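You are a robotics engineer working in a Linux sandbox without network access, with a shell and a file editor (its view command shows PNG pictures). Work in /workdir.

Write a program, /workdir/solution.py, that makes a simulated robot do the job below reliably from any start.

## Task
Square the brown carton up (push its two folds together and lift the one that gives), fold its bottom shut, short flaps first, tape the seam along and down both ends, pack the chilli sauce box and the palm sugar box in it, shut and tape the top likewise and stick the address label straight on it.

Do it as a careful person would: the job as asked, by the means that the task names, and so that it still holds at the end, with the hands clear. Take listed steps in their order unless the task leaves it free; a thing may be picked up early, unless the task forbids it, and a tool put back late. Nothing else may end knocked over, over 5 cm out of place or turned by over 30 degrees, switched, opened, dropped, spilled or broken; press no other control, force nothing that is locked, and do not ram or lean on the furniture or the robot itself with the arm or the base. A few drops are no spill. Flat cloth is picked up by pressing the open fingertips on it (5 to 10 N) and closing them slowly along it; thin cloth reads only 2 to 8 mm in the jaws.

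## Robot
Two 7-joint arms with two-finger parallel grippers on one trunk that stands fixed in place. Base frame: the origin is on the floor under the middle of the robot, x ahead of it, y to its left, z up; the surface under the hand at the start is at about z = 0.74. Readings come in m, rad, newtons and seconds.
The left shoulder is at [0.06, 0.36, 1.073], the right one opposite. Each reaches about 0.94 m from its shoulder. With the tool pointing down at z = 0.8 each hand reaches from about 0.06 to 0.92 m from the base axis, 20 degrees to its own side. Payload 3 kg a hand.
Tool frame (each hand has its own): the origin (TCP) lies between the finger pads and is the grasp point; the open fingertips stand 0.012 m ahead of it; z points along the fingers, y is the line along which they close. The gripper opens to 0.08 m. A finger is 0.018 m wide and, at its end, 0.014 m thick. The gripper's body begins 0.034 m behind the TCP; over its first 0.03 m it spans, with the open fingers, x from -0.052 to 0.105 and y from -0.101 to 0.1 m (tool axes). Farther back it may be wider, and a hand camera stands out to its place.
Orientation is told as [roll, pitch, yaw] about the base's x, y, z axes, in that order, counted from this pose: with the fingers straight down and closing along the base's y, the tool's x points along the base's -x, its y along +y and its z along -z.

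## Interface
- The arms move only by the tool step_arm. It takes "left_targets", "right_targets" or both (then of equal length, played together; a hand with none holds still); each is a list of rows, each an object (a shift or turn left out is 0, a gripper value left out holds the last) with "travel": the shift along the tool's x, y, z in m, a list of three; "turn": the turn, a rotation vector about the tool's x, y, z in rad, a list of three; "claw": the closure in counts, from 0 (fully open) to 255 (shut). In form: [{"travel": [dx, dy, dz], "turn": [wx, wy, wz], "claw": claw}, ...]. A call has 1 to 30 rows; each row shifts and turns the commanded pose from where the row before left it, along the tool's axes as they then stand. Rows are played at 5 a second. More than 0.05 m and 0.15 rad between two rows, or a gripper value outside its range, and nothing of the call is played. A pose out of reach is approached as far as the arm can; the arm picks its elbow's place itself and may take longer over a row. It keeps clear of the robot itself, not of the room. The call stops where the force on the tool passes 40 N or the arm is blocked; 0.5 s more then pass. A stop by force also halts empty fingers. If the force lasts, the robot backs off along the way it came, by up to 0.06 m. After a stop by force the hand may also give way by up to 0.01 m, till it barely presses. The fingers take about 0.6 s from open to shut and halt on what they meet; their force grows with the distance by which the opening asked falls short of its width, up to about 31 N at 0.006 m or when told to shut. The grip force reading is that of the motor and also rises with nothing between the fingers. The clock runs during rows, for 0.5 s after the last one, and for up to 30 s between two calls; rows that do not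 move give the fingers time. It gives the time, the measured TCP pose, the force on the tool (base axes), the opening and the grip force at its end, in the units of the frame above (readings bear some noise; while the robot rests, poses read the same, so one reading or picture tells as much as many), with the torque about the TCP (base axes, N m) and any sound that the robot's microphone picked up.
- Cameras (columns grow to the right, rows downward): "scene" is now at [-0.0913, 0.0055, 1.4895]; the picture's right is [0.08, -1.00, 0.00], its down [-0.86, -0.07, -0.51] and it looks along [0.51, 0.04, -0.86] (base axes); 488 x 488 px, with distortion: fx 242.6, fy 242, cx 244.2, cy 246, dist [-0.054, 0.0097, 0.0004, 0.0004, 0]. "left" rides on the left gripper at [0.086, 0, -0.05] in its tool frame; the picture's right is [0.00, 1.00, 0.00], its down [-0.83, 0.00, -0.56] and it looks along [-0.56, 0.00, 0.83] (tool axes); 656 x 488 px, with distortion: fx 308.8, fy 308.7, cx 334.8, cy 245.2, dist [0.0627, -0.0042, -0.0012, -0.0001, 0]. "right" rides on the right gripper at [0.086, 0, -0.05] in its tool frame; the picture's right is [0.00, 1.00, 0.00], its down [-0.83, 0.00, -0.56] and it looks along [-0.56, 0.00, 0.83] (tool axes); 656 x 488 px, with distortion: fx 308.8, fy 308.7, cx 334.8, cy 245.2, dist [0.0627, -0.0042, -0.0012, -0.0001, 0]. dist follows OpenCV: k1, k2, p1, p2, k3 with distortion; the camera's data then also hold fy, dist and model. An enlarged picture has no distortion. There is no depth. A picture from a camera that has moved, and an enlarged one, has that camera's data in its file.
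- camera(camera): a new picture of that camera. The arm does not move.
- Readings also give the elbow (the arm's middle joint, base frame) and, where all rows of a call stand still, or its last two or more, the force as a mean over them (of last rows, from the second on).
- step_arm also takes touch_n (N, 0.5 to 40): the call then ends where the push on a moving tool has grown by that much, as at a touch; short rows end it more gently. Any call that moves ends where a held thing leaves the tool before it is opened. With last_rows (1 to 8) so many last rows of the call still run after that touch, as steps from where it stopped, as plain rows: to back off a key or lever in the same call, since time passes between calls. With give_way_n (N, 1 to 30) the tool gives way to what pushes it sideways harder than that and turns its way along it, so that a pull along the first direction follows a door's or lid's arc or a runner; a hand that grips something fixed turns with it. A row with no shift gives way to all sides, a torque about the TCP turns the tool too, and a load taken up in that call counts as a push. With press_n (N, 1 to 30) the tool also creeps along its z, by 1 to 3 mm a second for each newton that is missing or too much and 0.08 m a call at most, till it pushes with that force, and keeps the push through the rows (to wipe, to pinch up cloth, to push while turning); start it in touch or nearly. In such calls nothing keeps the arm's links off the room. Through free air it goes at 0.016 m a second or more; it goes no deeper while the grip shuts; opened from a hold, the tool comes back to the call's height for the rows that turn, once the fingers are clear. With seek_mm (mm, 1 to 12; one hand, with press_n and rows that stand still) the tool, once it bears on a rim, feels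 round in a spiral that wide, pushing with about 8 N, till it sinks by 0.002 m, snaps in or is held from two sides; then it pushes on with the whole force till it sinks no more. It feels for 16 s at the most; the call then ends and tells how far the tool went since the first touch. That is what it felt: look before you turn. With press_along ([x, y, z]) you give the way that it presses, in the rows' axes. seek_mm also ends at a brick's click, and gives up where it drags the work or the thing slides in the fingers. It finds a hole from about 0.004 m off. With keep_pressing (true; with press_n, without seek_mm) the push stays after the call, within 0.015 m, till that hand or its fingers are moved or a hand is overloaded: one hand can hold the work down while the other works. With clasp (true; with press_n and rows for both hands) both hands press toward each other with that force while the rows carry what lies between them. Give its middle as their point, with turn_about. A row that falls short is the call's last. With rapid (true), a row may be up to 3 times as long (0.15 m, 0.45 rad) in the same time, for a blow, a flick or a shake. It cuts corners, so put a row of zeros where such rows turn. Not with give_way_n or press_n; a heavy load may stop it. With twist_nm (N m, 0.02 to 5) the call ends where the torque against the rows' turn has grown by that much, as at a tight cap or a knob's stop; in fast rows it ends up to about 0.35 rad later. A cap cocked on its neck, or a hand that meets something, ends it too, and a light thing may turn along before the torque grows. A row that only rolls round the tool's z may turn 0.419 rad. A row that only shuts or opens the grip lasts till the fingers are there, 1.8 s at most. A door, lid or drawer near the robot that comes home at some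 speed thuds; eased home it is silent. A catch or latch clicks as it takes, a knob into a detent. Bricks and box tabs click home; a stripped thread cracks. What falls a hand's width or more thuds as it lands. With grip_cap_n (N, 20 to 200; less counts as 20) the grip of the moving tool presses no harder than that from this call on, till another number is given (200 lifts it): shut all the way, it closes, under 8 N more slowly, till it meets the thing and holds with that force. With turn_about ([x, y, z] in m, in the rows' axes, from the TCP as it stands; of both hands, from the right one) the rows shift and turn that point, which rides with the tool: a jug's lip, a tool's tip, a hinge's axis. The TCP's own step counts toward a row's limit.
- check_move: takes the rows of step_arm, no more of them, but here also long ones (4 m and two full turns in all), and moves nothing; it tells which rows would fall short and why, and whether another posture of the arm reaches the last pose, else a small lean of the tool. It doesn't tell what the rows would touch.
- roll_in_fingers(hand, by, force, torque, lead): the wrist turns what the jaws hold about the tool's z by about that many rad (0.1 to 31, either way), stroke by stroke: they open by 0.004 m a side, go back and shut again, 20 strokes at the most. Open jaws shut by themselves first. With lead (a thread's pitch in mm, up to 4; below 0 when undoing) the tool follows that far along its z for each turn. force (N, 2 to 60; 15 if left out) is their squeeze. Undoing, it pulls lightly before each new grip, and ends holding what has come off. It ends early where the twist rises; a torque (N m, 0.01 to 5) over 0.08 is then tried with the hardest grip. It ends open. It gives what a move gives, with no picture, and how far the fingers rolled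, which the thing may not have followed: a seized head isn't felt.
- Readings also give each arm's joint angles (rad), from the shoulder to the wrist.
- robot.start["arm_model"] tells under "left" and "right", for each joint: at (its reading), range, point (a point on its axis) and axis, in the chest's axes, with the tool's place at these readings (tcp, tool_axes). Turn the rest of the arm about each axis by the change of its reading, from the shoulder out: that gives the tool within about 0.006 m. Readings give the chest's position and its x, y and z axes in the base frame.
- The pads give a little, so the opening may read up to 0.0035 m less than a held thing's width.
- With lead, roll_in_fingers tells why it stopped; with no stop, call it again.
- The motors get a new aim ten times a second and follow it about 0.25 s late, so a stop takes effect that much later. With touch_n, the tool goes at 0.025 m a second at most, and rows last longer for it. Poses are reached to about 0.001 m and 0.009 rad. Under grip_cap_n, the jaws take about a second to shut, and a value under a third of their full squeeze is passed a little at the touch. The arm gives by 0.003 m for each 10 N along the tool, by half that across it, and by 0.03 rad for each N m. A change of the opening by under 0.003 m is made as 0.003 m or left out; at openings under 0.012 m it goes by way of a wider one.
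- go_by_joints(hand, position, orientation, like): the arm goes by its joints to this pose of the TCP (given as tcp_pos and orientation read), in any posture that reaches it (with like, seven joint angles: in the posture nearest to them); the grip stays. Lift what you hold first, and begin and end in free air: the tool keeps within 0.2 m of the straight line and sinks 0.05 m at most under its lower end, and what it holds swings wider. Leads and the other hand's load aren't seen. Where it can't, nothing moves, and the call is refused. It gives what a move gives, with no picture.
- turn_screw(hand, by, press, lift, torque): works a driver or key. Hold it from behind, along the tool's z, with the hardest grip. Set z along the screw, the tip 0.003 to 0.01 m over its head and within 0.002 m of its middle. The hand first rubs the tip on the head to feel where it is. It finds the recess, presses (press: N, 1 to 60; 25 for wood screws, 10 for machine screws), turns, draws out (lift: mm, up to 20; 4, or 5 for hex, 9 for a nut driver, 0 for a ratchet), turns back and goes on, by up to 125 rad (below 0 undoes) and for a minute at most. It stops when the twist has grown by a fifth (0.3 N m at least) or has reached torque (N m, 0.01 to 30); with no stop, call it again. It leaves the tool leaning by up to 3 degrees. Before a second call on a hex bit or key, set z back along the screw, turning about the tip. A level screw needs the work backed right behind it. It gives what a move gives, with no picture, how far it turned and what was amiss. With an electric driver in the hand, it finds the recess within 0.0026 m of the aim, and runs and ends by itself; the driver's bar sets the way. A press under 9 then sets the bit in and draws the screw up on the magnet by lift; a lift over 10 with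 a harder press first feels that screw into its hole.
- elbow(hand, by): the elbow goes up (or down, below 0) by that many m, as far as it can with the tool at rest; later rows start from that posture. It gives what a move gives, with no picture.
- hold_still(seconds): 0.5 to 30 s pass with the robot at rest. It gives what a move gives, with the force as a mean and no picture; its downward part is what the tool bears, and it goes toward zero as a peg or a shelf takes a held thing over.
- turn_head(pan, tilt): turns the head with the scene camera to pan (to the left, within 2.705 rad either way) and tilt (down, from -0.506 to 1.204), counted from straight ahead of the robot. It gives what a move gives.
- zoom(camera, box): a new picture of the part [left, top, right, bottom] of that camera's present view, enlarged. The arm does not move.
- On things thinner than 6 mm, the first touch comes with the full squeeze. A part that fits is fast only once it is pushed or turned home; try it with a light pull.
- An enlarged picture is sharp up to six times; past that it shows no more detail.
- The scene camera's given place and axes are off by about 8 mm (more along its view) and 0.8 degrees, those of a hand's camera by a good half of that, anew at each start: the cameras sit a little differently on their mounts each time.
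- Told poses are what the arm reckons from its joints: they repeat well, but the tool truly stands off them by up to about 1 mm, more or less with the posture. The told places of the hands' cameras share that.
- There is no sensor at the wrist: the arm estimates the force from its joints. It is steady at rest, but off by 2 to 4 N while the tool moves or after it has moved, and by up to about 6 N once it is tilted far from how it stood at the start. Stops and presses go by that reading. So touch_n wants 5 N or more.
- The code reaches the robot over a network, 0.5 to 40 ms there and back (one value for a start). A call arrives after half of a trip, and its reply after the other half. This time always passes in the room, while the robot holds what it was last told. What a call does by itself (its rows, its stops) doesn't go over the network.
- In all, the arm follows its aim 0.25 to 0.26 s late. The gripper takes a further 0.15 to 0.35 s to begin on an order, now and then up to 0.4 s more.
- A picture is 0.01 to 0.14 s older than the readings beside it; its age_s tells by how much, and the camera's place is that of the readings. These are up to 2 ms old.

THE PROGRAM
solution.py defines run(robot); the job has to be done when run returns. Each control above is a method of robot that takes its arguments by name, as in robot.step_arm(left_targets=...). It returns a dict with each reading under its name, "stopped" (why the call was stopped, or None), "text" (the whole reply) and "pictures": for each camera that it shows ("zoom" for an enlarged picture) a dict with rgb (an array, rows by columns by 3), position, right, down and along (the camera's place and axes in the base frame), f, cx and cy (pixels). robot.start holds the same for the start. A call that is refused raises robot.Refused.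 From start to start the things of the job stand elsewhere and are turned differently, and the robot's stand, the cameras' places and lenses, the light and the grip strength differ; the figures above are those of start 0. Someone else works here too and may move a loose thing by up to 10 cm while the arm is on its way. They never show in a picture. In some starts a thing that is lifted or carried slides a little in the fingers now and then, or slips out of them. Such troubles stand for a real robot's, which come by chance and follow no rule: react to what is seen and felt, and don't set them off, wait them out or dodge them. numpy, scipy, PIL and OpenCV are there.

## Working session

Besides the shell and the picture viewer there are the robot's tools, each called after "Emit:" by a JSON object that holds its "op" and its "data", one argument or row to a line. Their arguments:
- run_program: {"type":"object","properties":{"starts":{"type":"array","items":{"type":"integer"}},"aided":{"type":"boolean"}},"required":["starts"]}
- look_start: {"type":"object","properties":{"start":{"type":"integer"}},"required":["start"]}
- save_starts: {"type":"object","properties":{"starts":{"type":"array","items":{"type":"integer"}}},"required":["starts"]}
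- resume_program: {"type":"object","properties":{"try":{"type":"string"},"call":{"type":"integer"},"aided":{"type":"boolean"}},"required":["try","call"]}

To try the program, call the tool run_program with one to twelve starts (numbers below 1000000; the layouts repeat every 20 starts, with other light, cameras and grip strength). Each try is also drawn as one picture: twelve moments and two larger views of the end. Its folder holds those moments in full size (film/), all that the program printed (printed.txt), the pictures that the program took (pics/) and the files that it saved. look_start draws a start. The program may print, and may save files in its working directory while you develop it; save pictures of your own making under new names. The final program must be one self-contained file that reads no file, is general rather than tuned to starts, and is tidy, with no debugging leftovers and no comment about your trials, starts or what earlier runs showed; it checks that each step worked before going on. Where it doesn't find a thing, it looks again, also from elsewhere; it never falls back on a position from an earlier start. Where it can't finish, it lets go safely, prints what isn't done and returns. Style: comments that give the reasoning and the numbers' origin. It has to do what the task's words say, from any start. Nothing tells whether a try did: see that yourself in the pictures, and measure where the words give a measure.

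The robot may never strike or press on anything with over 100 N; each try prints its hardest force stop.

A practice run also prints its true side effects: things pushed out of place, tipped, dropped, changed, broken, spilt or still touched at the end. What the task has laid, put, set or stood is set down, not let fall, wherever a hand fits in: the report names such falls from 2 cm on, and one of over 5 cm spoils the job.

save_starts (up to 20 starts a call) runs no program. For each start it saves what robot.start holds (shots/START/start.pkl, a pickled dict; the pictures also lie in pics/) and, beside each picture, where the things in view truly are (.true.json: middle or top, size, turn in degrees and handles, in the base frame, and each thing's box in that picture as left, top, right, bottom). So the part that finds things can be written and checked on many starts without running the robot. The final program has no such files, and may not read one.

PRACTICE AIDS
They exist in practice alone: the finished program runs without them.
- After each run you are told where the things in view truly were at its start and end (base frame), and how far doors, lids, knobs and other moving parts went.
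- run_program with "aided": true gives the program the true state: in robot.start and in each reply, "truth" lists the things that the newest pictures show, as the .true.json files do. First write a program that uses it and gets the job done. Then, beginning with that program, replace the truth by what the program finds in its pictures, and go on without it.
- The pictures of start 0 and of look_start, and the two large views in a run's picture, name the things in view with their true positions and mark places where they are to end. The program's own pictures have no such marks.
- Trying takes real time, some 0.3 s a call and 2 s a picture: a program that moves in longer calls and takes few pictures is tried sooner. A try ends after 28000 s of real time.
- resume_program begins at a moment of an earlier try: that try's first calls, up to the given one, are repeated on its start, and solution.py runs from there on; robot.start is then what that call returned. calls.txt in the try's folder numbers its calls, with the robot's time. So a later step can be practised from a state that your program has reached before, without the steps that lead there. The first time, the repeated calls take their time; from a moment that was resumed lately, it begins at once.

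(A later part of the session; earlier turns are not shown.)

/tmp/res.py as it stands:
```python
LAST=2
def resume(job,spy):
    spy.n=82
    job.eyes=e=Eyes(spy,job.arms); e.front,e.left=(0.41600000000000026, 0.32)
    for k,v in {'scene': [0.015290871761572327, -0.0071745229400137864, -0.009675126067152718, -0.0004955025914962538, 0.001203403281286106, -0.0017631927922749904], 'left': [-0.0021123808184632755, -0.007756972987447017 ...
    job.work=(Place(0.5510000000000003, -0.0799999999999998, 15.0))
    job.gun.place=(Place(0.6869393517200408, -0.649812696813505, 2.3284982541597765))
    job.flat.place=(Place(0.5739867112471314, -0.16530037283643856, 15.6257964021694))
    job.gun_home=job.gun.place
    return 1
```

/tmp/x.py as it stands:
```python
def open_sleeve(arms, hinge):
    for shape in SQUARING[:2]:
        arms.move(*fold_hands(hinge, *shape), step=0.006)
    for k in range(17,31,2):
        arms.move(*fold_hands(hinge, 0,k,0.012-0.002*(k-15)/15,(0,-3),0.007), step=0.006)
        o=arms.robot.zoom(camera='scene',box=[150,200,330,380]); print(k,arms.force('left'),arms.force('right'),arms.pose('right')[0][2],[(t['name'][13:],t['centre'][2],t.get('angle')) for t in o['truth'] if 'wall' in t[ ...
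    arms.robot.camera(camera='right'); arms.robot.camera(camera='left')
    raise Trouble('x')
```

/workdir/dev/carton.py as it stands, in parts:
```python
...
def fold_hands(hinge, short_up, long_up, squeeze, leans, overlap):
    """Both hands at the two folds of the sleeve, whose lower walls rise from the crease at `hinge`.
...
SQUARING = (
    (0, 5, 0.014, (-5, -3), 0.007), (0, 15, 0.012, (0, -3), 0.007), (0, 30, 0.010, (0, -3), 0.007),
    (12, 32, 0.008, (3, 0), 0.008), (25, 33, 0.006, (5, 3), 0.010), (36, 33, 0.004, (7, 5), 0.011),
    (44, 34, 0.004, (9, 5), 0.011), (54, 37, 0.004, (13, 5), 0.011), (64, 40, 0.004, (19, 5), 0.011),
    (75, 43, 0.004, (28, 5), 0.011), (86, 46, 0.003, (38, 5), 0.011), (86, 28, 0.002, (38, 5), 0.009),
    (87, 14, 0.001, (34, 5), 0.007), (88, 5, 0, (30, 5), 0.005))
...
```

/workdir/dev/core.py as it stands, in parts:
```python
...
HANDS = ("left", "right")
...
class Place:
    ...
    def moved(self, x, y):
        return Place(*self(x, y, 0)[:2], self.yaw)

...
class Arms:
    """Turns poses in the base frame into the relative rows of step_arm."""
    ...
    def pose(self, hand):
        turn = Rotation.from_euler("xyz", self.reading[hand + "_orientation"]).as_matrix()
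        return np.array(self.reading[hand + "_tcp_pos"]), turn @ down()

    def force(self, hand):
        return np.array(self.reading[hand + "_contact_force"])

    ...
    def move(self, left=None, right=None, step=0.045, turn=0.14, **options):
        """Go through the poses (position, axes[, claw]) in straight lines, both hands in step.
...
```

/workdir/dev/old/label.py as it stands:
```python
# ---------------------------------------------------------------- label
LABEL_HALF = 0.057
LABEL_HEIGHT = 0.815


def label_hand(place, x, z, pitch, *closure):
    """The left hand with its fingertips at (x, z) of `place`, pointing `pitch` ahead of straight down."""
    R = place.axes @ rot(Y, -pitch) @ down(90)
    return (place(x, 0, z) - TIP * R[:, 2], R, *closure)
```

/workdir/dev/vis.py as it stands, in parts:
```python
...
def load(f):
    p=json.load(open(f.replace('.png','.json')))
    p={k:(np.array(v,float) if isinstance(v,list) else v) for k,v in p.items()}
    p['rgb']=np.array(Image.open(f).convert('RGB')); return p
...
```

```bash
cd /workdir/dev; cat sight.py eyes.py; cat res.py tr.sh all.sh
```

```text
# ---------------------------------------------------------------- pictures
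# Hue is the angle of (log R/G, log G/B) against the grey table, in degrees.
HUES = {"red": (-45, 28), "plain red": (-45, 28), "brown": (33, 68), "lit brown": (33, 68), "yellow": (66, 120), "warm": (-45, 68)}
CELL = 0.004


class Picture:
    """A camera's picture; `mount` is the shift (m) and turn (rad) of the true camera against the told one."""

    def __init__(self, data, mount):
        self.mount = mount
        self.position = np.array(data["position"])
        self.axes = np.column_stack([data[axis] for axis in ("right", "down", "along")])
        self.focal = np.array([data["f"], data.get("fy", data["f"])])
        self.middle = np.array([data["cx"], data["cy"]])
        self.lens = data.get("dist", np.zeros(4))[:4]
        self.size = np.array(data["rgb"].shape[1::-1])
        rgb = cv2.GaussianBlur(data["rgb"].astype(np.float32), (0, 0), 0.7) + 4
        self.chroma = -np.diff(np.log(rgb), axis=2)
        self.warmth = (rgb[..., 0] - rgb[..., 2]) / (rgb[..., 0] + rgb[..., 2])
        self.light = rgb.mean(2)
        self.glare = np.clip((self.light - 170) / 50, 0, 1)
        # Colours are told against the table, which fills the plainer half of the space before the robot.
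        pixels = self.project(grid(np.arange(0.4, 0.85, 0.01), np.arange(-0.75, 0.35, 0.01), TABLE))
        pixels = pixels[self.holds(pixels)].astype(int)
        chroma, light = self.chroma[pixels[:, 1], pixels[:, 0]], self.light[pixels[:, 1], pixels[:, 0]]
        plain = np.argsort(chroma.sum(1))[:len(pixels) // 2]
        self.grey, self.table_light = (np.median(chroma[plain], 0), np.median(light[plain])) if len(plain) else (0, 128)
        self.grey_warmth = np.tanh(np.sum(self.grey) / 2)

    def project(self, points):
        p = ((points - self.position) @ self.axes - self.mount[:3]) @ Rotation.from_rotvec(self.mount[3:]).as_matrix()
        depth = np.maximum(p[..., 2], 0.01)
        x, y = p[..., 0] / depth, p[..., 1] / depth
        k1, k2, p1, p2 = self.lens
        r2 = np.minimum(x * x + y * y, 4)
        bulge = 1 + k1 * r2 + k2 * r2 * r2
        return self.middle + self.focal * np.stack([x * bulge + 2 * p1 * x * y + p2 * (r2 + 2 * x * x),
                                                    y * bulge + 2 * p2 * x * y + p1 * (r2 + 2 * y * y)], -1)

    def scale(self, points):
        """Pixels per metre at these points."""
        return self.focal[0] / np.maximum((points - self.position) @ self.axes[:, 2], 0.01)

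    def holds(self, pixels):
        return np.all((pixels >= 1) & (pixels < self.size - 2), -1)

    def read(self, image, pixels):
        return ndimage.map_coordinates(image, [pixels[..., 1], pixels[..., 0]], order=1, mode="nearest")

    def shows(self, colour):
        """Where the picture has this colour, from 0 to 1; glare on the glossy things leaves only a tint."""
        a, b = np.moveaxis(self.chroma - self.grey, 2, 0)
        if colour == "white":
            return np.clip(0.5 + np.log(self.light / self.table_light) / 2, 0, 1) * np.clip(2 - np.hypot(a, b) / 0.2, 0, 1)
        hue, (low, high) = np.degrees(np.arctan2(b, a)), HUES[colour]
        depth = np.hypot(a, b) * (1 if "brown" in colour else 1 + 2 * self.glare)
        return np.clip((depth - 0.14) / 0.12, 0, 1) * ((hue > low) & (hue < high))

    def profiles(self, colour, lines):
        """Along lines of pixels that run out of a thing: a measure that falls by about 1 at its edge."""
        light, warmth = self.read(self.light, lines), self.read(self.warmth, lines) - self.grey_warmth
        if colour == "white":
            return 2 * light / light.max(1, keepdims=True)
        if colour == "lit brown":  # only the upper face counts, not the shaded board below it
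            return 4 * warmth * light / light.max(1, keepdims=True)
        if colour == "brown":
            return 4 * warmth
        if colour == "plain red":  # also tells it from wood
            return np.maximum(1.5 * self.read((self.chroma - self.grey) @ (1, -1), lines), 0)
        # The boxes' white print and stripes belong to them too.
        return np.clip(np.maximum(3 * warmth, 2.5 * np.log(light / light[:, -1:]) - 0.2), 0, 1)


def grid(xs, ys, z):
    return np.stack(np.broadcast_arrays(xs[:, None], ys[None, :], z), -1)


def block(xs, ys, zs):
    return np.array([(x, y, z) for x in xs for y in ys for z in zs])


def disc(x, y, radius, zs):
    return np.array([(x + radius * cos(a), y + radius * sin(a), z) for a in range(0, 360, 15) for z in zs])


def hull(points):
    """Indices of the convex outline of points in a plane, counter-clockwise."""
    return cv2.convexHull(np.float32(points), returnPoints=False)[:, 0]


def depth_in(polygon, points):
    """How far the points lie inside a convex, counter-clockwise polygon (below 0: outside)."""
    sides = np.roll(polygon, -1, 0) - polygon
    inward = np.column_stack([-sides[:, 1], sides[:, 0]]) / np.linalg.norm(sides, axis=1)[:, None]
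    return (points @ inward.T - (polygon * inward).sum(1)).min(-1)


def around(place, reach):
    return [(middle - reach, middle + reach) for middle in place.origin[:2]]


# A shape is a list of convex parts (corners, colour) in its own place; a part without a colour only hides others.

def search(picture, shape, xs, ys, yaws):
    """Up to four places, the best first, where the shape's colours stand out from what is round them."""
    reach = int(max(np.abs(corners[:, :2]).max() for corners, _ in shape) * 1.42 / CELL) + 5
    xs, ys = (np.arange(low - reach * CELL, high + reach * CELL, CELL) for low, high in (xs, ys))
    solids = []
    for corners, colour in shape:
        if colour:
            # A cell is filled if the colour shows at both the part's foot and its top above that cell.
            image = picture.shows(colour)
            levels = [picture.project(grid(xs, ys, z)) for z in (corners[:, 2].min(), corners[:, 2].max())]
            solid = np.min([picture.read(image, px) * picture.holds(px) for px in levels], 0)
            solids.append((corners[hull(corners[:, :2])], np.float32(solid)))
    cells = grid(*[np.arange(-reach, reach + 1) * CELL] * 2, 0)
    scores = np.zeros((len(yaws), len(xs) - 2 * reach, len(ys) - 2 * reach))
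    for score, yaw in zip(scores, yaws):
        for foot, solid in solids:
            depth = depth_in(foot[:, :2], (cells @ rot(Z, yaw))[..., :2])
            inside, ring = depth > 0.001, (depth < -0.004) & (depth > -0.016)
            score += cv2.matchTemplate(solid, np.float32(inside / inside.sum() - ring / ring.sum()), cv2.TM_CCORR) / len(solids)
    best = scores.max(0)
    peaks = np.argwhere((best == ndimage.maximum_filter(best, 35)) & (best > 0.15))
    return [Place(xs[i + reach], ys[j + reach], yaws[scores[:, i, j].argmax()])
            for i, j in sorted(peaks, key=lambda peak: -best[tuple(peak)])[:4]]


def outline(picture, shape, place):
    """Points 4 mm apart on the shape's outline in the picture, their outward normals there and their colours."""
    rings = []
    for corners, _ in shape:
        pixels = picture.project(place.points(corners))
        order = hull(pixels)
        rings.append((corners[order], pixels[order]))
    points, normals, colours = [], [], []
    for (corners, pixels), (_, colour) in zip(rings, shape):
        for a, b, side in zip(corners, np.roll(corners, -1, 0), np.roll(pixels, -1, 0) - pixels) if colour else ():
            count = round(np.linalg.norm(b - a) / CELL)
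            if count < 2 or not side.any():
                continue
            along, normal = a + (b - a) * (np.arange(count)[:, None] + 0.5) / count, unit([side[1], -side[0]])
            seen, out = picture.project(place.points(along)), picture.scale(place.points(along))[:, None] * normal
            free = picture.holds(seen)
            for other in (ring for _, ring in rings if ring is not pixels):
                free &= (depth_in(other, seen + 0.0005 * out) < 0) & (depth_in(other, seen + 0.008 * out) < 0)
            points += list(along[free])
            normals += [normal] * free.sum()
            colours += [colour] * free.sum()
    return np.reshape(points, (-1, 3)), np.reshape(normals, (-1, 2)), np.array(colours)


class Edges:
    """Where the picture has the steepest edge within `reach` (m) of each point of a shape's outline."""

    def __init__(self, picture, shape, place, reach):
        points, normals, colours = outline(picture, shape, place)
        self.picture, self.count = picture, len(points)
        pixels, scale = picture.project(place.points(points)), picture.scale(place.points(points))
        steps = np.linspace(-1.25, 1.25, 41) * np.maximum(reach * scale, 3)[:, None]
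        lines = pixels[:, None] + steps[..., None] * normals[:, None]
        profile = np.zeros(steps.shape)
        for colour in set(colours):
            profile[colours == colour] = picture.profiles(colour, lines[colours == colour])
        fall = -ndimage.gaussian_filter1d(profile, 1.5, axis=1, order=1, mode="nearest")
        rows, peak = np.arange(len(points)), 4 + fall[:, 4:-4].argmax(1)
        before, top, after = (fall[rows, peak + i] for i in (-1, 0, 1))
        offset = steps[rows, peak] + (steps[:, 1] - steps[:, 0]) * (after - before) / np.maximum(2 * (2 * top - before - after), 1e-6)
        contrast = profile[rows, np.maximum(peak - 8, 0)] - profile[rows, np.minimum(peak + 8, 40)]
        found = (contrast > 0.2) & (top >= before) & (top >= after)
        self.points, self.normals, self.scale = points[found], normals[found], scale[found]
        self.pixels = (pixels + offset[:, None] * normals)[found]

    def misses(self, place):
        """How far (m) the outline at this place lies from the edges found."""
        return ((self.picture.project(place.points(self.points)) - self.pixels) * self.normals).sum(1) / self.scale

    def hits(self, place):
        return np.sum(np.abs(self.misses(place)) < 0.0025)


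def fit(pictures, shape, place, reaches=(0.012, 0.006, 0.004)):
    """Move the shape onto its edges in the pictures; also gives the share of the outline that then lies on one."""
    for reach in reaches:
        edges = [Edges(picture, shape, place, reach) for picture in pictures]

        def misses(change):
            # The weak pull toward the start settles what the edges leave open.
            return np.concatenate([e.misses(place.changed(*change * place.SLACK)) for e in edges] + [3e-5 * change])

        place = place.changed(*optimize.least_squares(misses, 0 * place.SLACK, loss="cauchy", f_scale=reach / 4).x * place.SLACK)
    return place, sum(e.hits(place) for e in edges) / max(sum(e.count for e in edges), 20)


def adjust(views, shape, place):
    """Find the cameras' mounts, and with them the shape's true place, from views (camera, picture, place seen)."""
    cameras = {camera: picture.mount for camera, picture, _ in views}
    # The stated errors of the mounts (8 mm and 0.8 degrees; hands: 0.6 of that) weigh against edges good to 3 mm,
    # since the points along one edge err together.
    spread = np.concatenate([np.repeat((0.008, 0.014), 3) * (1 if camera == "scene" else 0.6) for camera in cameras])
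    edges = [Edges(picture, shape, seen, 0.01) for _, picture, seen in views]
    values = np.concatenate([[*place.origin[:2], place.yaw], *cameras.values()])

    def misses(values):
        for mount, part in zip(cameras.values(), values[3:].reshape(-1, 6)):
            mount[:] = part
        return np.concatenate([e.misses(Place(*values[:3])) for e in edges] + [0.003 * values[3:] / spread])

    for reach in (0.01, 0.005, 0.004):
        values = optimize.least_squares(misses, values, loss="soft_l1", f_scale=reach / 4, x_scale="jac").x
        misses(values)
        edges = [Edges(picture, shape, Place(*values[:3]), max(reach / 2, 0.004)) for _, picture, _ in views]
    return Place(*values[:3]), min(e.hits(Place(*values[:3])) / max(e.count, 20) for e in edges)


def table_edges(picture):
    """x of the table's front edge, where it gets darker, and y of its left one, where the grey gives way to wood."""
    xs, ys = np.arange(0.15, 0.65, 0.002), np.arange(-0.45, 0.2, 0.005)
    light = np.log(np.median(picture.read(picture.light, picture.project(grid(xs, ys, TABLE))), 1))
    # Before the top's edge come 15 mm of its shaded side, then the darker floor.
    front = xs[20 + np.argmax(2 * light[22:] - light[18:-4] - light[:-22] - np.abs(light[22:] - np.log(picture.table_light)))]
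    xs, ys = front + np.arange(0.03, 0.35, 0.005), np.arange(0, 0.75, 0.002)
    warm = picture.read(picture.warmth, picture.project(grid(xs, ys, TABLE))) > picture.grey_warmth + 0.1
    return front, ys[np.cumsum(warm.mean(0) - 0.6).argmin()] - 0.01
# ---------------------------------------------------------------- finding things
SHOULDER = {"left": np.array([0.06, 0.36, 0]), "right": np.array([0.06, -0.36, 0])}


def within(hand, p, radius):
    """The point, drawn in level toward the hand's shoulder till it lies no farther from it than `radius`."""
    out = at_height(p, 0) - SHOULDER[hand]
    return p - out * max(0, 1 - radius / np.linalg.norm(out))


class Thing:
    """A loose thing: the shapes that it may lie in, the headings to try and, if given, plainer shapes to search for."""

    def __init__(self, name, shapes, yaws, roughs=None):
        self.name, self.shapes, self.yaws, self.roughs = name, shapes, yaws, roughs or shapes
        self.shape, self.place = shapes[0], None

    def footprint(self):
        return footprint(self.shape, self.place)

    def best_fit(self, picture, shape, place):
        """Shape, place and share of the outline found, starting from this guess.

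        From some sides one shape half fits another, so a middling fit is compared with those of the others.
        """
        fits = [(shape, *fit([picture], shape, place))]
        if len(self.shapes) > 1 and 0.3 < fits[0][2] < 0.8:
            fits += [(other, *fit([picture], other, guess)) for other, rough in zip(self.shapes, self.roughs)
                     for guess in search(picture, rough, *around(place, 0.08), self.yaws)]
        return max(fits, key=lambda result: result[2])


class Eyes:
    def __init__(self, robot, arms):
        self.robot, self.arms = robot, arms
        self.mounts = {camera: np.zeros(6) for camera in ("scene", *HANDS)}
        robot.turn_head(pan=-0.2, tilt=0.85)  # has the whole reach of both arms in view
        self.scene = self.look("scene")
        self.front, self.left = table_edges(self.scene)

    def look(self, camera):
        return Picture(self.robot.camera(camera=camera)["pictures"][camera], self.mounts[camera])

    def close_up(self, shape, place, margin=0.04):
        """An enlarged picture of the shape from the head, which stays as it is."""
        corners = place.points(np.vstack([corners for corners, _ in shape]))
        pixels = self.scene.project(corners)
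        half = min(np.ptp(pixels, axis=0).max() / 2 + margin * self.scene.scale(corners).max(), self.scene.size.min() / 2)
        middle = np.clip((pixels.min(0) + pixels.max(0)) / 2, half, self.scene.size - half)
        box = [int(v) for v in (*(middle - half), *(middle + half))]
        return Picture(self.robot.zoom(camera="scene", box=box)["pictures"]["zoom"], self.mounts["scene"])

    def look_down(self, hand, target, yaw, height=1.02):
        """The hand's picture from above, with `target` in its middle, as far as the arm's reach allows."""
        # The camera stands 0.086 behind the TCP and looks 34 degrees ahead.
        p = at_height(target, height) - rot(Z, yaw) @ X * (0.6 * (height + 0.05 - TABLE) - 0.086)
        self.arms.go(hand, (within(hand, p, 0.72), down(yaw)))
        return self.look(hand)

    def find(self, thing, hands=HANDS):
        """Look where the thing was last; else search the table from the head, and then with the cameras of these (free) hands."""
        def pictures():
            yield self.look("scene")
            for hand in hands:
                for y in (0.25, -0.05) if hand == "left" else (-0.6, -0.3):
                    yield self.look_down(hand, (self.front + 0.2, y), 0, 1.12)
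                self.arms.withdraw(hand)

        def guesses():
            if thing.place:
                yield self.close_up(thing.shape, thing.place), thing.shape, thing.place
            for picture in pictures():
                table = (self.front, self.front + 0.57), (self.left - 1.28, self.left + 0.05)
                found = [(rank, shape, place) for shape, rough in zip(thing.shapes, thing.roughs)
                         for rank, place in enumerate(search(picture, rough, *table, thing.yaws))]
                for _, shape, place in sorted(found, key=lambda guess: guess[0]):
                    yield self.close_up(shape, place) if picture.mount is self.mounts["scene"] else picture, shape, place

        for guess in guesses():
            shape, place, share = thing.best_fit(*guess)
            if share > 0.6:
                self.arms.withdraw(*hands)
                thing.shape, thing.place = shape, place
                return place
        raise Trouble(f"the {thing.name} is not to be seen")

    def calibrate(self, flat):
        """Find how the three cameras sit on their mounts, from five views of the flat carton."""
        def view(camera, picture):
            seen = search(picture, FLAT_ROUGH, *around(place, 0.05), place.yaw + np.arange(-3, 4, 3))
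            return camera, picture, fit([picture], flat.shape, (seen + [place])[0])[0]

        for _ in range(3):
            place = self.find(flat)
            views = [view("scene", self.close_up(flat.shape, place))]
            for hand, side in zip(HANDS, (1, -1)):
                for y, yaw in ((0.05, 90), (0.17, 10)):
                    views.append(view(hand, self.look_down(hand, place(0, side * y, 0), place.yaw - side * yaw)))
                self.arms.withdraw(hand)
            flat.place, share = adjust(views, flat.shape, place)
            # The views only agree if the carton lay still all the while.
            self.scene = self.look("scene")
            if share > 0.6 and fit([self.close_up(flat.shape, place)], flat.shape, flat.place)[0].near(flat.place, 0.003, 1):
                self.front, self.left = table_edges(self.scene)
                return
            for mount in self.mounts.values():
                mount[:] = 0
        raise Trouble("the cameras do not agree on where the carton lies")

    def approach(self, hand, thing, look):
        """Bring the hand over the thing, which may have been moved meanwhile; `look` goes there and takes the picture."""
        for _ in range(4):
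            expected = thing.place
            shape, place, share = thing.best_fit(look(expected), thing.shape, expected)
            if share > 0.5:
                thing.shape, thing.place = shape, place
                if place.near(expected, 0.015, 8):
                    return place
            else:
                self.arms.withdraw(hand)
                self.find(thing, [hand])
        raise Trouble(f"the {thing.name} is not where the head sees it")

    def locate(self, shape, place, state, in_view=1.0):
        """Check that the carton has this shape and stands near `place`; gives its exact place.

        `in_view` is the share of its outline that the left arm is sure to leave free.
        """
        reaches = (0.02, 0.012, 0.006, 0.004)
        for _ in range(3):
            picture = self.close_up(shape, place, 0.06)
            seen, share = fit([picture], shape, place, reaches)
            if share < 0.8 * in_view:
                shifts = grid(*[np.arange(-0.09, 0.1, 0.03)] * 2, 0).reshape(-1, 3)
                seen, share = max((fit([picture], shape, place.changed(*shift), reaches) for shift in shifts), key=lambda result: result[1])
            if share > 0.65 * in_view and seen.near(place, 0.04, 10):
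                return seen
            place = seen
        raise Trouble(f"the carton is not {state}")
"""res.py RUN STEP [LAST] [extra.py] -> builds solution.py for resuming; prints the call"""
import sys,pickle,glob,re,subprocess,numpy as np
run=glob.glob('/workdir/runs/%03d_start%s'%(int(sys.argv[1].split(':')[0]),(sys.argv[1].split(':')+['*'])[1]))[0]; i=int(sys.argv[2]); last=int(sys.argv[3]) if len(sys.argv)>3 else 99
S=pickle.load(open(run+'/state%d.pkl'%i,'rb')); tr=open(run+'/trace.txt').read()
call=int(re.search(r'# STEP %d .* call (\d+)'%i,tr).group(1))
src='''LAST=%d
def resume(job,spy):
    spy.n=%d
    job.eyes=e=Eyes(spy,job.arms); e.front,e.left=%r
    for k,v in %r.items(): e.mounts[k][:]=v
'''%(last,call,tuple(map(float,S['edges'])),{k:v.tolist() for k,v in S['mounts'].items()})
for k,t in(('work','job.work'),('carton','job.carton'),('gun','job.gun.place'),('flat','job.flat.place')):
    if S[k]: src+='    %s=%s(Place%r)\n'%(t,'Sleeve'*(k=='carton'),tuple(map(float,S[k])))
src+='    job.gun_home=job.gun.place\n'
src+='    return %d\n'%i
open('/tmp/res.py','w').write(src); subprocess.run(['/workdir/dev/all.sh','wrap.py','/tmp/res.py']+sys.argv[4:]); print(run.split('/')[-1],call)
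#!/bin/bash
# tr.sh RUN [grep pattern]: compact trace
cat /workdir/runs/$1*/trace.txt | sed -E 's/\[ +/[/g; s/ +/ /g; s/ \]/]/g; s/\. / /g; s/\.\]/]/g' | grep -E "${2:-.}" | cut -c1-${3:-200}
#!/bin/bash
cd /workdir/dev; ./mk.sh core.py sight.py shapes.py plan.py eyes.py carton.py flaps.py gun.py boxes.py label.py job.py "$@"
```

Emit:
{"op": "resume_program", "data": {
  "try": "095_start211",
  "call": 82,
  "aided": true
}}

```text
start 211: the program ran to its end; ended at 115 s after 31 calls; force stops 0; side effects: none; picture: runs/096_start211/film.png
truly, at the start (base frame, m): brown carton middle [0.553, -0.16, 0.742], turned -76.0 degrees; chilli sauce box middle [0.554, 0.027, 0.775], turned -5.0 degrees; brown carton inside top [0.51, -0.171, 0.828], turned -76.0 degrees; palm sugar box middle [0.564, 0.216, 0.765], turned -96.0 degrees; address label middle [0.763, 0.015, 0.815], turned -74.0 degrees; brown carton back bottom flap middle [0.503, -0.348, 0.752], turned to 0.0 degrees (shut 90.0, open 0.0); brown carton back wall middle [0.594, -0.325, 0.752], turned to 178.0 degrees (shut 90.0, open 0.0); brown carton front bottom flap middle [0.462, -0.183, 0.742], turned to 0.0 degrees (shut 90.0, open 0.0); brown carton left bottom flap middle [0.457, -0.148, 0.749], turned to 0.0 degrees (shut 90.0, open 0.0); brown carton left wall middle [0.545, -0.126, 0.749], turned to 2.0 degrees (shut 90.0, open 0.0); label feeder middle [0.788, 0.022, 0.777], turned -74.0 degrees; brown carton back top flap middle [0.685, -0.303, 0.752], turned to 0.0 degrees (shut 90.0, open 0.0); brown carton front top flap middle [0.644, -0.138, 0.742], turned to 0.0 degrees (shut 90.0, open 0.0); brown carton left top flap middle [0.632, -0.105, 0.749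], turned to 0.0 degrees (shut 90.0, open 0.0); jar lid middle [0.665, 0.52, 0.755], turned -90.0 degrees
truly, at the end (base frame, m): brown carton middle [0.549, -0.074, 0.742], turned -75.0 degrees; chilli sauce box middle [0.756, 0.129, 0.775], turned 15.0 degrees; brown carton inside top [0.506, -0.086, 0.829], turned -75.0 degrees; palm sugar box middle [0.677, 0.228, 0.765], turned -58.0 degrees; address label middle [0.764, 0.013, 0.815], turned -74.0 degrees
truly, parts that move: brown carton back bottom flap turns from 90 (shut) to 0 (open) degrees: 0 at the start, 0 to 0.1 on the way, 0.1 at the end; brown carton back wall turns from 90 (shut) to 0 (open) degrees: 178 at the start, 150.9 to 178 on the way, 175.4 at the end; brown carton front bottom flap turns from 90 (shut) to 0 (open) degrees: 0 at the start, 0 to 0.1 on the way, -0 at the end; brown carton left bottom flap turns from 90 (shut) to 0 (open) degrees: 0 at the start, 0 to 0.4 on the way, 0.4 at the end; brown carton left wall turns from 90 (shut) to 0 (open) degrees: 2 at the start, 2 to 29.1 on the way, 4.6 at the end; brown carton back top flap turns from 90 (shut) to 0 (open) degrees: 0 at the start, 0 to 0 on the way, 0 at the end; brown carton front top flap turns from 90 (shut) to 0 (open) degrees: 0 at the start, 0 to 0 on the way, -0 at the end; brown carton left top flap turns from 90 (shut) to 0 (open) degrees: 0 at the start, 0 to 0.5 on the way, 0.5 at the end
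17 [-5.6 14.4  0.7] [  3.7 -15.4   0.1] 0.7559 [('left wall', 0.809, None), ('back wall', 0.782, None)]
19 [-5.4 15.1  1.6] [  3.8 -15.6   0. ] 0.756 [('left wall', 0.816, None), ('back wall', 0.786, None)]
21 [-5.  14.   2.1] [  3.6 -13.7   0.4] 0.756 [('left wall', 0.824, None), ('back wall', 0.79, None)]
23 [-5.4 14.8  1.7] [  3.7 -14.3   0.2] 0.756 [('left wall', 0.833, None), ('back wall', 0.795, None)]
25 [-6.1 16.4  3.6] [  3.8 -14.5   0.2] 0.756 [('left wall', 0.841, None), ('back wall', 0.798, None)]
27 [-5.4 14.5  4.3] [  3.9 -14.7   0.5] 0.7561 [('left wall', 0.849, None), ('right wall', 0.745, None), ('back wall', 0.802, None)]
29 [-6.2 14.6  4.5] [  4.  -15.    0.7] 0.7561 [('left wall', 0.857, None), ('right wall', 0.745, None), ('back wall', 0.806, None)]
TROUBLE call 106 x [('square_up', 1394), ('open_sleeve', 1620)]
SPY 109  withdraw:234 ['heard: thud']
```

```bash
cd /workdir/dev; ./tr.sh 095_start211 . 260 | sed -n '/STEP 1/,$p' | head -30; ./tr.sh 095_start206 'open_sl|take_f' 260;  ./tr.sh 095_start212 'open_sl|take_f' 260; ./tr.sh 096_start211 'open_sl|take_f' 260
```

```text
# STEP 1 square the carton up call 82
83 89 step take_folds:814 l[0.515 0.048 0.919] F[-1 1 -0] w0.0598 q[0.4 0.3 0.2 2.1 -0.2 0.8 -0.6] r[0.633 -0.379 0.919] F[0 -1 1] w0.0598 q[-0.1 0.3 0.1 2.1 -0.1 0.7 -1.8] 
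84 91 step take_folds:814 l[0.515 0.049 0.771] F[-0 1 1] w0.0598 q[0.4 0.6 0.2 2.1 -0.3 0.5 -0.5] r[0.633 -0.378 0.772] F[0 -1 2] w0.0598 q[-0.1 0.6 0 2.1 -0.2 0.4 -1.7] 
85 92 step take_folds:815 l[0.515 0.05 0.755] F[-1 -0 2] w0.0598 q[0.4 0.6 0.2 2.1 -0.3 0.5 -0.4] r[0.633 -0.379 0.755] F[1 -1 2] w0.0598 q[-0.1 0.6 0 2.1 -0.2 0.4 -1.7] 
86 94 step take_folds:818 l[0.519 0.04 0.754] F[-6 14 5] w0.0598 q[0.4 0.6 0.2 2.1 -0.3 0.5 -0.4] r[0.63 -0.37 0.756] F[5 -15 2] w0.0598 q[-0.1 0.6 0 2.1 -0.2 0.4 -1.7] 
87 95 step open_sleeve:828 l[0.518 0.04 0.771] F[-6 13 0] w0.0598 q[0.4 0.6 0.2 2.1 -0.3 0.6 -0.5] r[0.63 -0.37 0.756] F[5 -15 1] w0.0598 q[-0.1 0.6 0 2.1 -0.2 0.4 -1.7] 
88 97 step open_sleeve:828 l[0.52 0.036 0.804] F[-5 17 1] w0.0598 q[0.4 0.5 0.2 2.1 -0.2 0.5 -0.5] r[0.631 -0.374 0.755] F[5 -17 0] w0.0598 q[-0.1 0.6 0 2.1 -0.2 0.4 -1.7] 
89 99 step open_sleeve:828 l[0.522 0.027 0.832] F[-1 3 0] w0.0598 q[0.4 0.5 0.3 2.1 -0.2 0.6 -0.5] r[0.631 -0.376 0.753] F[3 -4 0] w0.0598 q[-0.1 0.6 0 2.1 -0.2 0.4 -1.7] stopped in row 7 (right hand): the force on the tool passed its limit at 40 N (the readin
90 zoom :0 scene
91 100 step :0 l[0.523 0.026 0.832] F[-0 0 1] w0.0798 q[0.4 0.5 0.3 2.1 -0.2 0.6 -0.5] 
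92 101 step withdraw:234 l[0.522 0.026 1.05] F[1 0 -0] w0.0798 q[0.3 0.1 0.3 2 -0 1.1 -0.6] 
93 104 go_b withdraw:235 l[0.421 0.329 1.08] F[-1 0 1] w0.0798 q[0 -0.6 0 2.6 0 1.1 0.1] 
94 105 step :0 r[0.63 -0.375 0.754] F[1 -1 2] w0.0798 q[-0.1 0.6 0 2.1 -0.2 0.4 -1.7] 
95 107 step withdraw:234 r[0.629 -0.377 1.05] F[2 -1 0] w0.0798 q[-0.1 0.1 0.1 2 -0.1 1 -1.8] 
96 110 go_b withdraw:235 r[0.45 -0.52 1.14] F[1 -1 1] w0.0798 q[-0.3 -0.4 -0 2.3 -0 1.2 -0.4] 
99 108 step take_folds:814 l[0.568 0.05 0.918] F[-0 -0 -1] w0.0600 q[0.3 0.4 0.2 2 -0.2 0.9 -0.6] r[0.682 -0.379 0.92] F[2 0 -0] w0.0603 q[-0.2 0.4 0.2 1.9 -0.2 0.8 -1.7] 
100 110 step take_folds:814 l[0.568 0.05 0.771] F[-0 -0 -1] w0.0600 q[0.4 0.7 0.2 2 -0.3 0.6 -0.5] r[0.682 -0.379 0.772] F[-0 -0 -0] w0.0603 q[-0.1 0.7 0.1 1.9 -0.2 0.5 -1.7] 
101 112 step take_folds:815 l[0.567 0.05 0.754] F[-0 -0 0] w0.0600 q[0.4 0.7 0.2 1.9 -0.3 0.6 -0.5] r[0.682 -0.379 0.755] F[0 0 1] w0.0603 q[-0.1 0.7 0.1 1.9 -0.2 0.5 -1.7] 
102 113 step take_folds:818 l[0.571 0.041 0.754] F[-6 13 4] w0.0600 q[0.4 0.7 0.2 1.9 -0.3 0.6 -0.5] r[0.679 -0.37 0.756] F[2 -12 -1] w0.0603 q[-0.1 0.7 0.1 1.9 -0.2 0.5 -1.7] 
103 114 step open_sleeve:828 l[0.571 0.04 0.772] F[-4 13 -1] w0.0600 q[0.4 0.7 0.2 1.9 -0.3 0.7 -0.5] r[0.679 -0.371 0.756] F[2 -12 -1] w0.0603 q[-0.1 0.7 0.1 1.9 -0.2 0.5 -1.7] 
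104 116 step open_sleeve:828 l[0.572 0.035 0.804] F[-4 12 2] w0.0600 q[0.3 0.6 0.2 2 -0.2 0.6 -0.6] r[0.68 -0.372 0.755] F[4 -11 -1] w0.0603 q[-0.1 0.7 0.1 1.9 -0.2 0.5 -1.7] 
105 119 step open_sleeve:828 l[0.578 0.014 0.863] F[-4 12 4] w0.0600 q[0.3 0.5 0.3 1.9 -0.2 0.7 -0.6] r[0.68 -0.375 0.756] F[4 -11 -1] w0.0603 q[-0.1 0.7 0.1 1.9 -0.2 0.5 -1.7] 
106 121 step open_sleeve:828 l[0.58 0.01 0.87] F[-4 12 4] w0.0600 q[0.3 0.5 0.3 1.9 -0.2 0.7 -0.6] r[0.68 -0.37 0.789] F[2 -8 0] w0.0603 q[-0.2 0.7 0.2 1.9 -0.2 0.6 -1.7] 
107 122 step open_sleeve:828 l[0.58 0.009 0.871] F[-4 12 6] w0.0600 q[0.3 0.5 0.3 2 -0.2 0.6 -0.6] r[0.676 -0.359 0.824] F[1 -8 2] w0.0603 q[-0.2 0.6 0.2 1.9 -0.1 0.6 -1.8] 
108 124 step open_sleeve:828 l[0.58 0.01 0.87] F[-6 11 6] w0.0600 q[0.3 0.5 0.3 2 -0.1 0.6 -0.7] r[0.674 -0.346 0.846] F[1 -12 6] w0.0603 q[-0.2 0.5 0.3 2 -0.1 0.7 -1.8] 
109 125 step open_sleeve:828 l[0.58 0.008 0.874] F[-4 12 6] w0.0600 q[0.2 0.5 0.3 2 -0.1 0.6 -0.7] r[0.67 -0.331 0.865] F[2 -9 5] w0.0603 q[-0.2 0.5 0.3 2 -0.1 0.7 -1.8] 
110 127 step open_sleeve:828 l[0.582 -0.002 0.882] F[-2 5 2] w0.0600 q[0.2 0.5 0.4 2 -0 0.5 -0.7] r[0.663 -0.306 0.882] F[1 -1 2] w0.0603 q[-0.2 0.4 0.3 2 -0.1 0.7 -1.7] 
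111 128 step open_sleeve:828 l[0.584 -0.01 0.89] F[-2 2 0] w0.0600 q[0.1 0.5 0.5 2.1 0 0.4 -0.8] r[0.656 -0.281 0.896] F[1 -2 -1] w0.0603 q[-0.2 0.4 0.3 2 -0.1 0.8 -1.7] 
112 130 step open_sleeve:828 l[0.586 -0.019 0.899] F[-2 2 1] w0.0600 q[-0 0.5 0.6 2.1 0.2 0.3 -1] r[0.649 -0.251 0.908] F[-1 0 -2] w0.0603 q[-0.2 0.4 0.3 2 -0.1 0.8 -1.6] 
113 132 step open_sleeve:828 l[0.588 -0.028 0.907] F[-4 5 4] w0.0600 q[-0.2 0.6 0.9 2.1 0.3 0.1 -1.1] r[0.641 -0.222 0.914] F[3 -5 -2] w0.0603 q[-0.1 0.4 0.3 2 -0.1 0.8 -1.6] 
114 135 step open_sleeve:828 l[0.576 0.016 0.849] F[-2 1 0] w0.0600 q[-0.3 0.7 0.9 2.2 0.2 0 -1.2] r[0.64 -0.221 0.916] F[0 0 -1] w0.0603 q[-0.1 0.4 0.4 2 -0.1 0.8 -1.6] 
115 138 step open_sleeve:828 l[0.57 0.041 0.801] F[-2 1 2] w0.0600 q[-0.3 0.8 0.8 2.2 0.2 -0 -1.2] r[0.64 -0.22 0.918] F[2 -1 -0] w0.0603 q[-0.1 0.4 0.4 2 -0.1 0.8 -1.6] 
116 139 step open_sleeve:828 l[0.569 0.048 0.766] F[-2 -1 2] w0.0600 q[-0.2 0.8 0.7 2.2 0.2 -0 -1.2] r[0.64 -0.217 0.921] F[-1 2 -1] w0.0603 q[-0.1 0.4 0.4 2 -0.1 0.8 -1.6] 
117 141 step open_sleeve:830 l[0.56 0.077 0.846] F[-1 0 2] w0.0600 q[-0.3 0.6 0.8 2.3 0.3 0.1 -1.3] r[0.66 -0.295 0.92] F[-0 -0 -1] w0.0603 q[-0.2 0.4 0.3 2 -0 0.8 -1.7] 
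90 92 step take_folds:814 l[0.407 0.036 0.919] F[0 1 0] w0.0596 q[0.4 0.1 0.3 2.4 -0.1 0.8 -0.4] r[0.56 -0.38 0.919] F[-0 -1 0] w0.0602 q[0 0.1 -0 2.4 -0.1 0.6 -1.9] 
91 94 step take_folds:814 l[0.407 0.037 0.771] F[-1 0 0] w0.0596 q[0.5 0.4 0.2 2.4 -0.4 0.4 -0.2] r[0.559 -0.382 0.771] F[-1 0 -1] w0.0602 q[0 0.5 -0 2.4 -0.1 0.3 -1.8] 
92 96 step take_folds:815 l[0.407 0.037 0.755] F[-0 0 1] w0.0596 q[0.5 0.5 0.2 2.4 -0.4 0.4 -0.2] r[0.559 -0.381 0.754] F[-1 -1 -1] w0.0602 q[0 0.5 -0 2.4 -0.1 0.2 -1.8] 
93 97 step take_folds:818 l[0.411 0.028 0.754] F[-6 16 6] w0.0596 q[0.5 0.5 0.2 2.3 -0.4 0.4 -0.2] r[0.556 -0.373 0.755] F[5 -14 -0] w0.0602 q[0 0.5 -0.1 2.4 -0.1 0.2 -1.8] 
94 98 step open_sleeve:828 l[0.41 0.027 0.772] F[-5 13 -0] w0.0596 q[0.5 0.5 0.2 2.3 -0.4 0.5 -0.2] r[0.556 -0.373 0.755] F[5 -14 -1] w0.0602 q[0 0.5 -0.1 2.4 -0.1 0.2 -1.8] 
95 100 step open_sleeve:828 l[0.412 0.023 0.804] F[-6 15 0] w0.0596 q[0.4 0.4 0.3 2.4 -0.3 0.4 -0.2] r[0.556 -0.375 0.755] F[5 -14 -2] w0.0602 q[0 0.5 -0.1 2.4 -0.1 0.2 -1.8] 
96 103 step open_sleeve:828 l[0.421 0.001 0.863] F[-7 16 5] w0.0596 q[0.4 0.3 0.4 2.4 -0.2 0.6 -0.3] r[0.557 -0.378 0.755] F[5 -15 -1] w0.0602 q[0 0.5 -0 2.4 -0.1 0.2 -1.8] 
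97 105 step open_sleeve:828 l[0.422 -0.002 0.87] F[-6 14 4] w0.0596 q[0.4 0.2 0.4 2.4 -0.2 0.5 -0.3] r[0.556 -0.373 0.788] F[3 -12 0] w0.0602 q[-0.1 0.4 0 2.4 -0.1 0.3 -1.9] 
98 106 step open_sleeve:828 l[0.422 -0.003 0.872] F[-7 15 7] w0.0596 q[0.4 0.2 0.4 2.4 -0.1 0.5 -0.4] r[0.552 -0.362 0.823] F[4 -12 3] w0.0602 q[-0.1 0.3 0.1 2.4 0 0.4 -2] 
99 108 step open_sleeve:828 l[0.422 -0.002 0.87] F[-8 16 8] w0.0596 q[0.4 0.2 0.4 2.4 -0.1 0.4 -0.4] r[0.548 -0.35 0.845] F[4 -18 8] w0.0602 q[-0.1 0.3 0.2 2.4 0.1 0.5 -2] 
100 109 step open_sleeve:828 l[0.422 -0.005 0.874] F[-6 16 8] w0.0596 q[0.3 0.2 0.4 2.4 -0.1 0.4 -0.4] r[0.543 -0.335 0.864] F[5 -14 10] w0.0603 q[-0.1 0.2 0.2 2.4 0.1 0.5 -2] 
101 111 step open_sleeve:828 l[0.425 -0.011 0.885] F[-6 16 8] w0.0596 q[0.3 0.2 0.5 2.5 0 0.3 -0.5] r[0.535 -0.313 0.885] F[2 -13 11] w0.0603 q[-0.1 0.1 0.2 2.5 0.1 0.6 -1.9] 
102 112 step open_sleeve:828 l[0.428 -0.023 0.891] F[-1 2 -1] w0.0596 q[0.2 0.2 0.6 2.5 0.1 0.2 -0.6] r[0.525 -0.286 0.894] F[1 -2 -2] w0.0602 q[-0.1 0.1 0.2 2.5 0.1 0.6 -1.9] 
103 114 step open_sleeve:828 l[0.432 -0.031 0.899] F[-1 2 0] w0.0596 q[-0 0.3 0.9 2.5 0.3 -0 -0.8] r[0.514 -0.257 0.905] F[1 -2 -0] w0.0602 q[-0 0 0.2 2.5 0.1 0.6 -1.8] 
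104 116 step open_sleeve:828 l[0.435 -0.038 0.907] F[-3 4 2] w0.0596 q[-0.3 0.5 1.1 2.6 0.3 -0.2 -0.9] r[0.503 -0.229 0.912] F[1 -6 -1] w0.0602 q[-0 0 0.3 2.5 0.1 0.6 -1.8] 
105 119 step open_sleeve:828 l[0.419 0.004 0.849] F[-1 -0 1] w0.0596 q[-0.3 0.6 1 2.6 0.2 -0.4 -1] r[0.503 -0.228 0.914] F[0 -1 0] w0.0602 q[-0 0 0.3 2.5 0.1 0.6 -1.8] 
106 122 step open_sleeve:828 l[0.41 0.028 0.801] F[0 0 -0] w0.0596 q[-0.2 0.7 0.9 2.7 0.2 -0.5 -1.1] r[0.502 -0.226 0.916] F[-1 -2 -1] w0.0602 q[-0 0 0.3 2.5 0.1 0.6 -1.8] 
107 123 step open_sleeve:828 l[0.408 0.035 0.766] F[-0 0 1] w0.0596 q[-0.1 0.7 0.8 2.6 0.3 -0.5 -1.1] r[0.502 -0.224 0.919] F[0 -1 -0] w0.0602 q[-0 0 0.3 2.5 0.1 0.6 -1.8] 
108 125 step open_sleeve:830 l[0.397 0.063 0.846] F[-0 0 0] w0.0596 q[-0.4 0.4 1.1 2.8 0.2 -0.3 -0.9] r[0.529 -0.299 0.919] F[-1 -0 -1] w0.0602 q[-0.1 0 0.2 2.5 0.1 0.7 -1.9] 
85 90 step take_folds:814 l[0.515 0.048 0.92] F[-1 0 1] w0.0598 q[0.4 0.3 0.2 2.1 -0.2 0.8 -0.6] r[0.633 -0.379 0.92] F[0 0 2] w0.0598 q[-0.1 0.3 0.1 2.1 -0.1 0.7 -1.8] 
86 92 step take_folds:814 l[0.516 0.049 0.772] F[-1 0 -0] w0.0598 q[0.4 0.6 0.2 2.1 -0.3 0.5 -0.5] r[0.633 -0.379 0.772] F[1 -1 2] w0.0598 q[-0.1 0.6 0 2.1 -0.2 0.4 -1.7] 
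87 94 step take_folds:815 l[0.516 0.049 0.755] F[-1 0 1] w0.0598 q[0.4 0.6 0.2 2.1 -0.3 0.5 -0.4] r[0.632 -0.379 0.755] F[-0 -1 2] w0.0598 q[-0.1 0.6 0 2.1 -0.2 0.4 -1.7] 
88 95 step take_folds:818 l[0.519 0.04 0.755] F[-6 14 3] w0.0598 q[0.4 0.6 0.2 2.1 -0.3 0.5 -0.4] r[0.63 -0.371 0.756] F[3 -15 1] w0.0598 q[-0.1 0.6 0 2.1 -0.2 0.4 -1.7] 
89 96 step open_sleeve:1615 l[0.519 0.039 0.771] F[-5 14 -0] w0.0598 q[0.4 0.6 0.2 2.1 -0.3 0.6 -0.4] r[0.63 -0.371 0.756] F[4 -15 0] w0.0598 q[-0.1 0.6 0 2.1 -0.2 0.4 -1.7] 
90 98 step open_sleeve:1615 l[0.521 0.035 0.805] F[-5 13 0] w0.0598 q[0.4 0.5 0.2 2.1 -0.3 0.5 -0.5] r[0.63 -0.372 0.756] F[4 -15 -0] w0.0598 q[-0.1 0.6 0 2.1 -0.2 0.4 -1.7] 
91 99 step open_sleeve:1617 l[0.521 0.033 0.814] F[-6 14 1] w0.0598 q[0.4 0.5 0.2 2.1 -0.2 0.5 -0.5] r[0.63 -0.373 0.756] F[4 -15 0] w0.0598 q[-0.1 0.6 0 2.1 -0.2 0.4 -1.7] 
92 zoom open_sleeve:1618 scene
93 100 step open_sleeve:1617 l[0.522 0.03 0.821] F[-5 15 2] w0.0598 q[0.4 0.5 0.2 2.1 -0.2 0.6 -0.5] r[0.63 -0.373 0.756] F[4 -16 0] w0.0598 q[-0.1 0.6 0 2.1 -0.2 0.4 -1.7] 
94 zoom open_sleeve:1618 scene
95 101 step open_sleeve:1617 l[0.523 0.028 0.83] F[-5 14 2] w0.0598 q[0.4 0.5 0.3 2.1 -0.2 0.6 -0.5] r[0.63 -0.374 0.756] F[4 -14 0] w0.0598 q[-0.1 0.6 0 2.1 -0.2 0.4 -1.7] 
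96 zoom open_sleeve:1618 scene
97 102 step open_sleeve:1617 l[0.524 0.024 0.838] F[-5 15 2] w0.0598 q[0.4 0.5 0.3 2.1 -0.2 0.6 -0.5] r[0.63 -0.374 0.756] F[4 -14 0] w0.0598 q[-0.1 0.6 0 2.1 -0.2 0.4 -1.7] 
98 zoom open_sleeve:1618 scene
99 103 step open_sleeve:1617 l[0.525 0.022 0.846] F[-6 16 4] w0.0598 q[0.4 0.4 0.3 2.1 -0.2 0.6 -0.5] r[0.63 -0.374 0.756] F[4 -14 0] w0.0598 q[-0.1 0.6 0 2.1 -0.2 0.4 -1.7] 
100 zoom open_sleeve:1618 scene
101 104 step open_sleeve:1617 l[0.526 0.019 0.854] F[-5 14 4] w0.0598 q[0.4 0.4 0.3 2.1 -0.2 0.6 -0.5] r[0.63 -0.374 0.756] F[4 -15 0] w0.0598 q[-0.1 0.6 0 2.1 -0.2 0.4 -1.7] 
102 zoom open_sleeve:1618 scene
103 105 step open_sleeve:1617 l[0.526 0.015 0.862] F[-6 15 4] w0.0598 q[0.4 0.4 0.3 2.1 -0.2 0.7 -0.5] r[0.63 -0.375 0.756] F[4 -15 1] w0.0598 q[-0.1 0.6 0 2.1 -0.2 0.4 -1.7] 
104 zoom open_sleeve:1618 scene
105 camera open_sleeve:1619 right
106 camera open_sleeve:1619 left
```

```bash
cd /workdir/dev; python3 - <<'E'
import pickle
S=pickle.load(open('/workdir/runs/095_start211/state1.pkl','rb')); print(S['flat'])
open('/tmp/x.py','w').write('''
def run(robot):
    np.set_printoptions(suppress=True,linewidth=250,precision=4)
    arms=Arms(robot); hinge=Place%r.moved(0,-0.035)
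    for h,p in zip(HANDS,fold_hands(hinge,*SQUARING[1])): arms.aim[h]=p[:2]
    print(arms.aim['right'][0],arms.pose('right')[0])
    a,b=[fold_hands(hinge,*SQUARING[i]) for i in (1,2)]
    for s in np.linspace(0,1,12)[1:7]:
        try: arms.move(*[(p[0]+s*(q[0]-p[0]),q[1]) for p,q in zip(a,b)],step=0.006)
        except Blocked as e: print(e)
        o=robot.zoom(camera='scene',box=[150,200,330,380]); print('%%.2f'%%s,arms.force('left'),arms.force('right'),arms.pose('right')[0][2],[(t['name'][13:],t['centre'][2]) for t in o['truth'] if 'wall' in t['name']])
    robot.camera(camera='right'); robot.camera(camera='left')
'''%(tuple(map(float,S['flat'])),))
E
./all.sh /tmp/x.py; sed -n 80,92p /workdir/runs/095_start211/calls.txt | cut -c1-150
```

```text
(np.float64(0.5739867112471314), np.float64(-0.16530037283643856), np.float64(15.6257964021694))
1530 /workdir/solution.py
80 85.4 s zoom
81 85.4 s zoom
82 85.5 s zoom
83 89.2 s step_arm
84 90.7 s step_arm
85 92.2 s step_arm
86 93.7 s step_arm
87 95.0 s step_arm
88 96.7 s step_arm
89 98.6 s step_arm
90 98.6 s zoom
91 99.7 s step_arm
92 101.2 s step_arm
```

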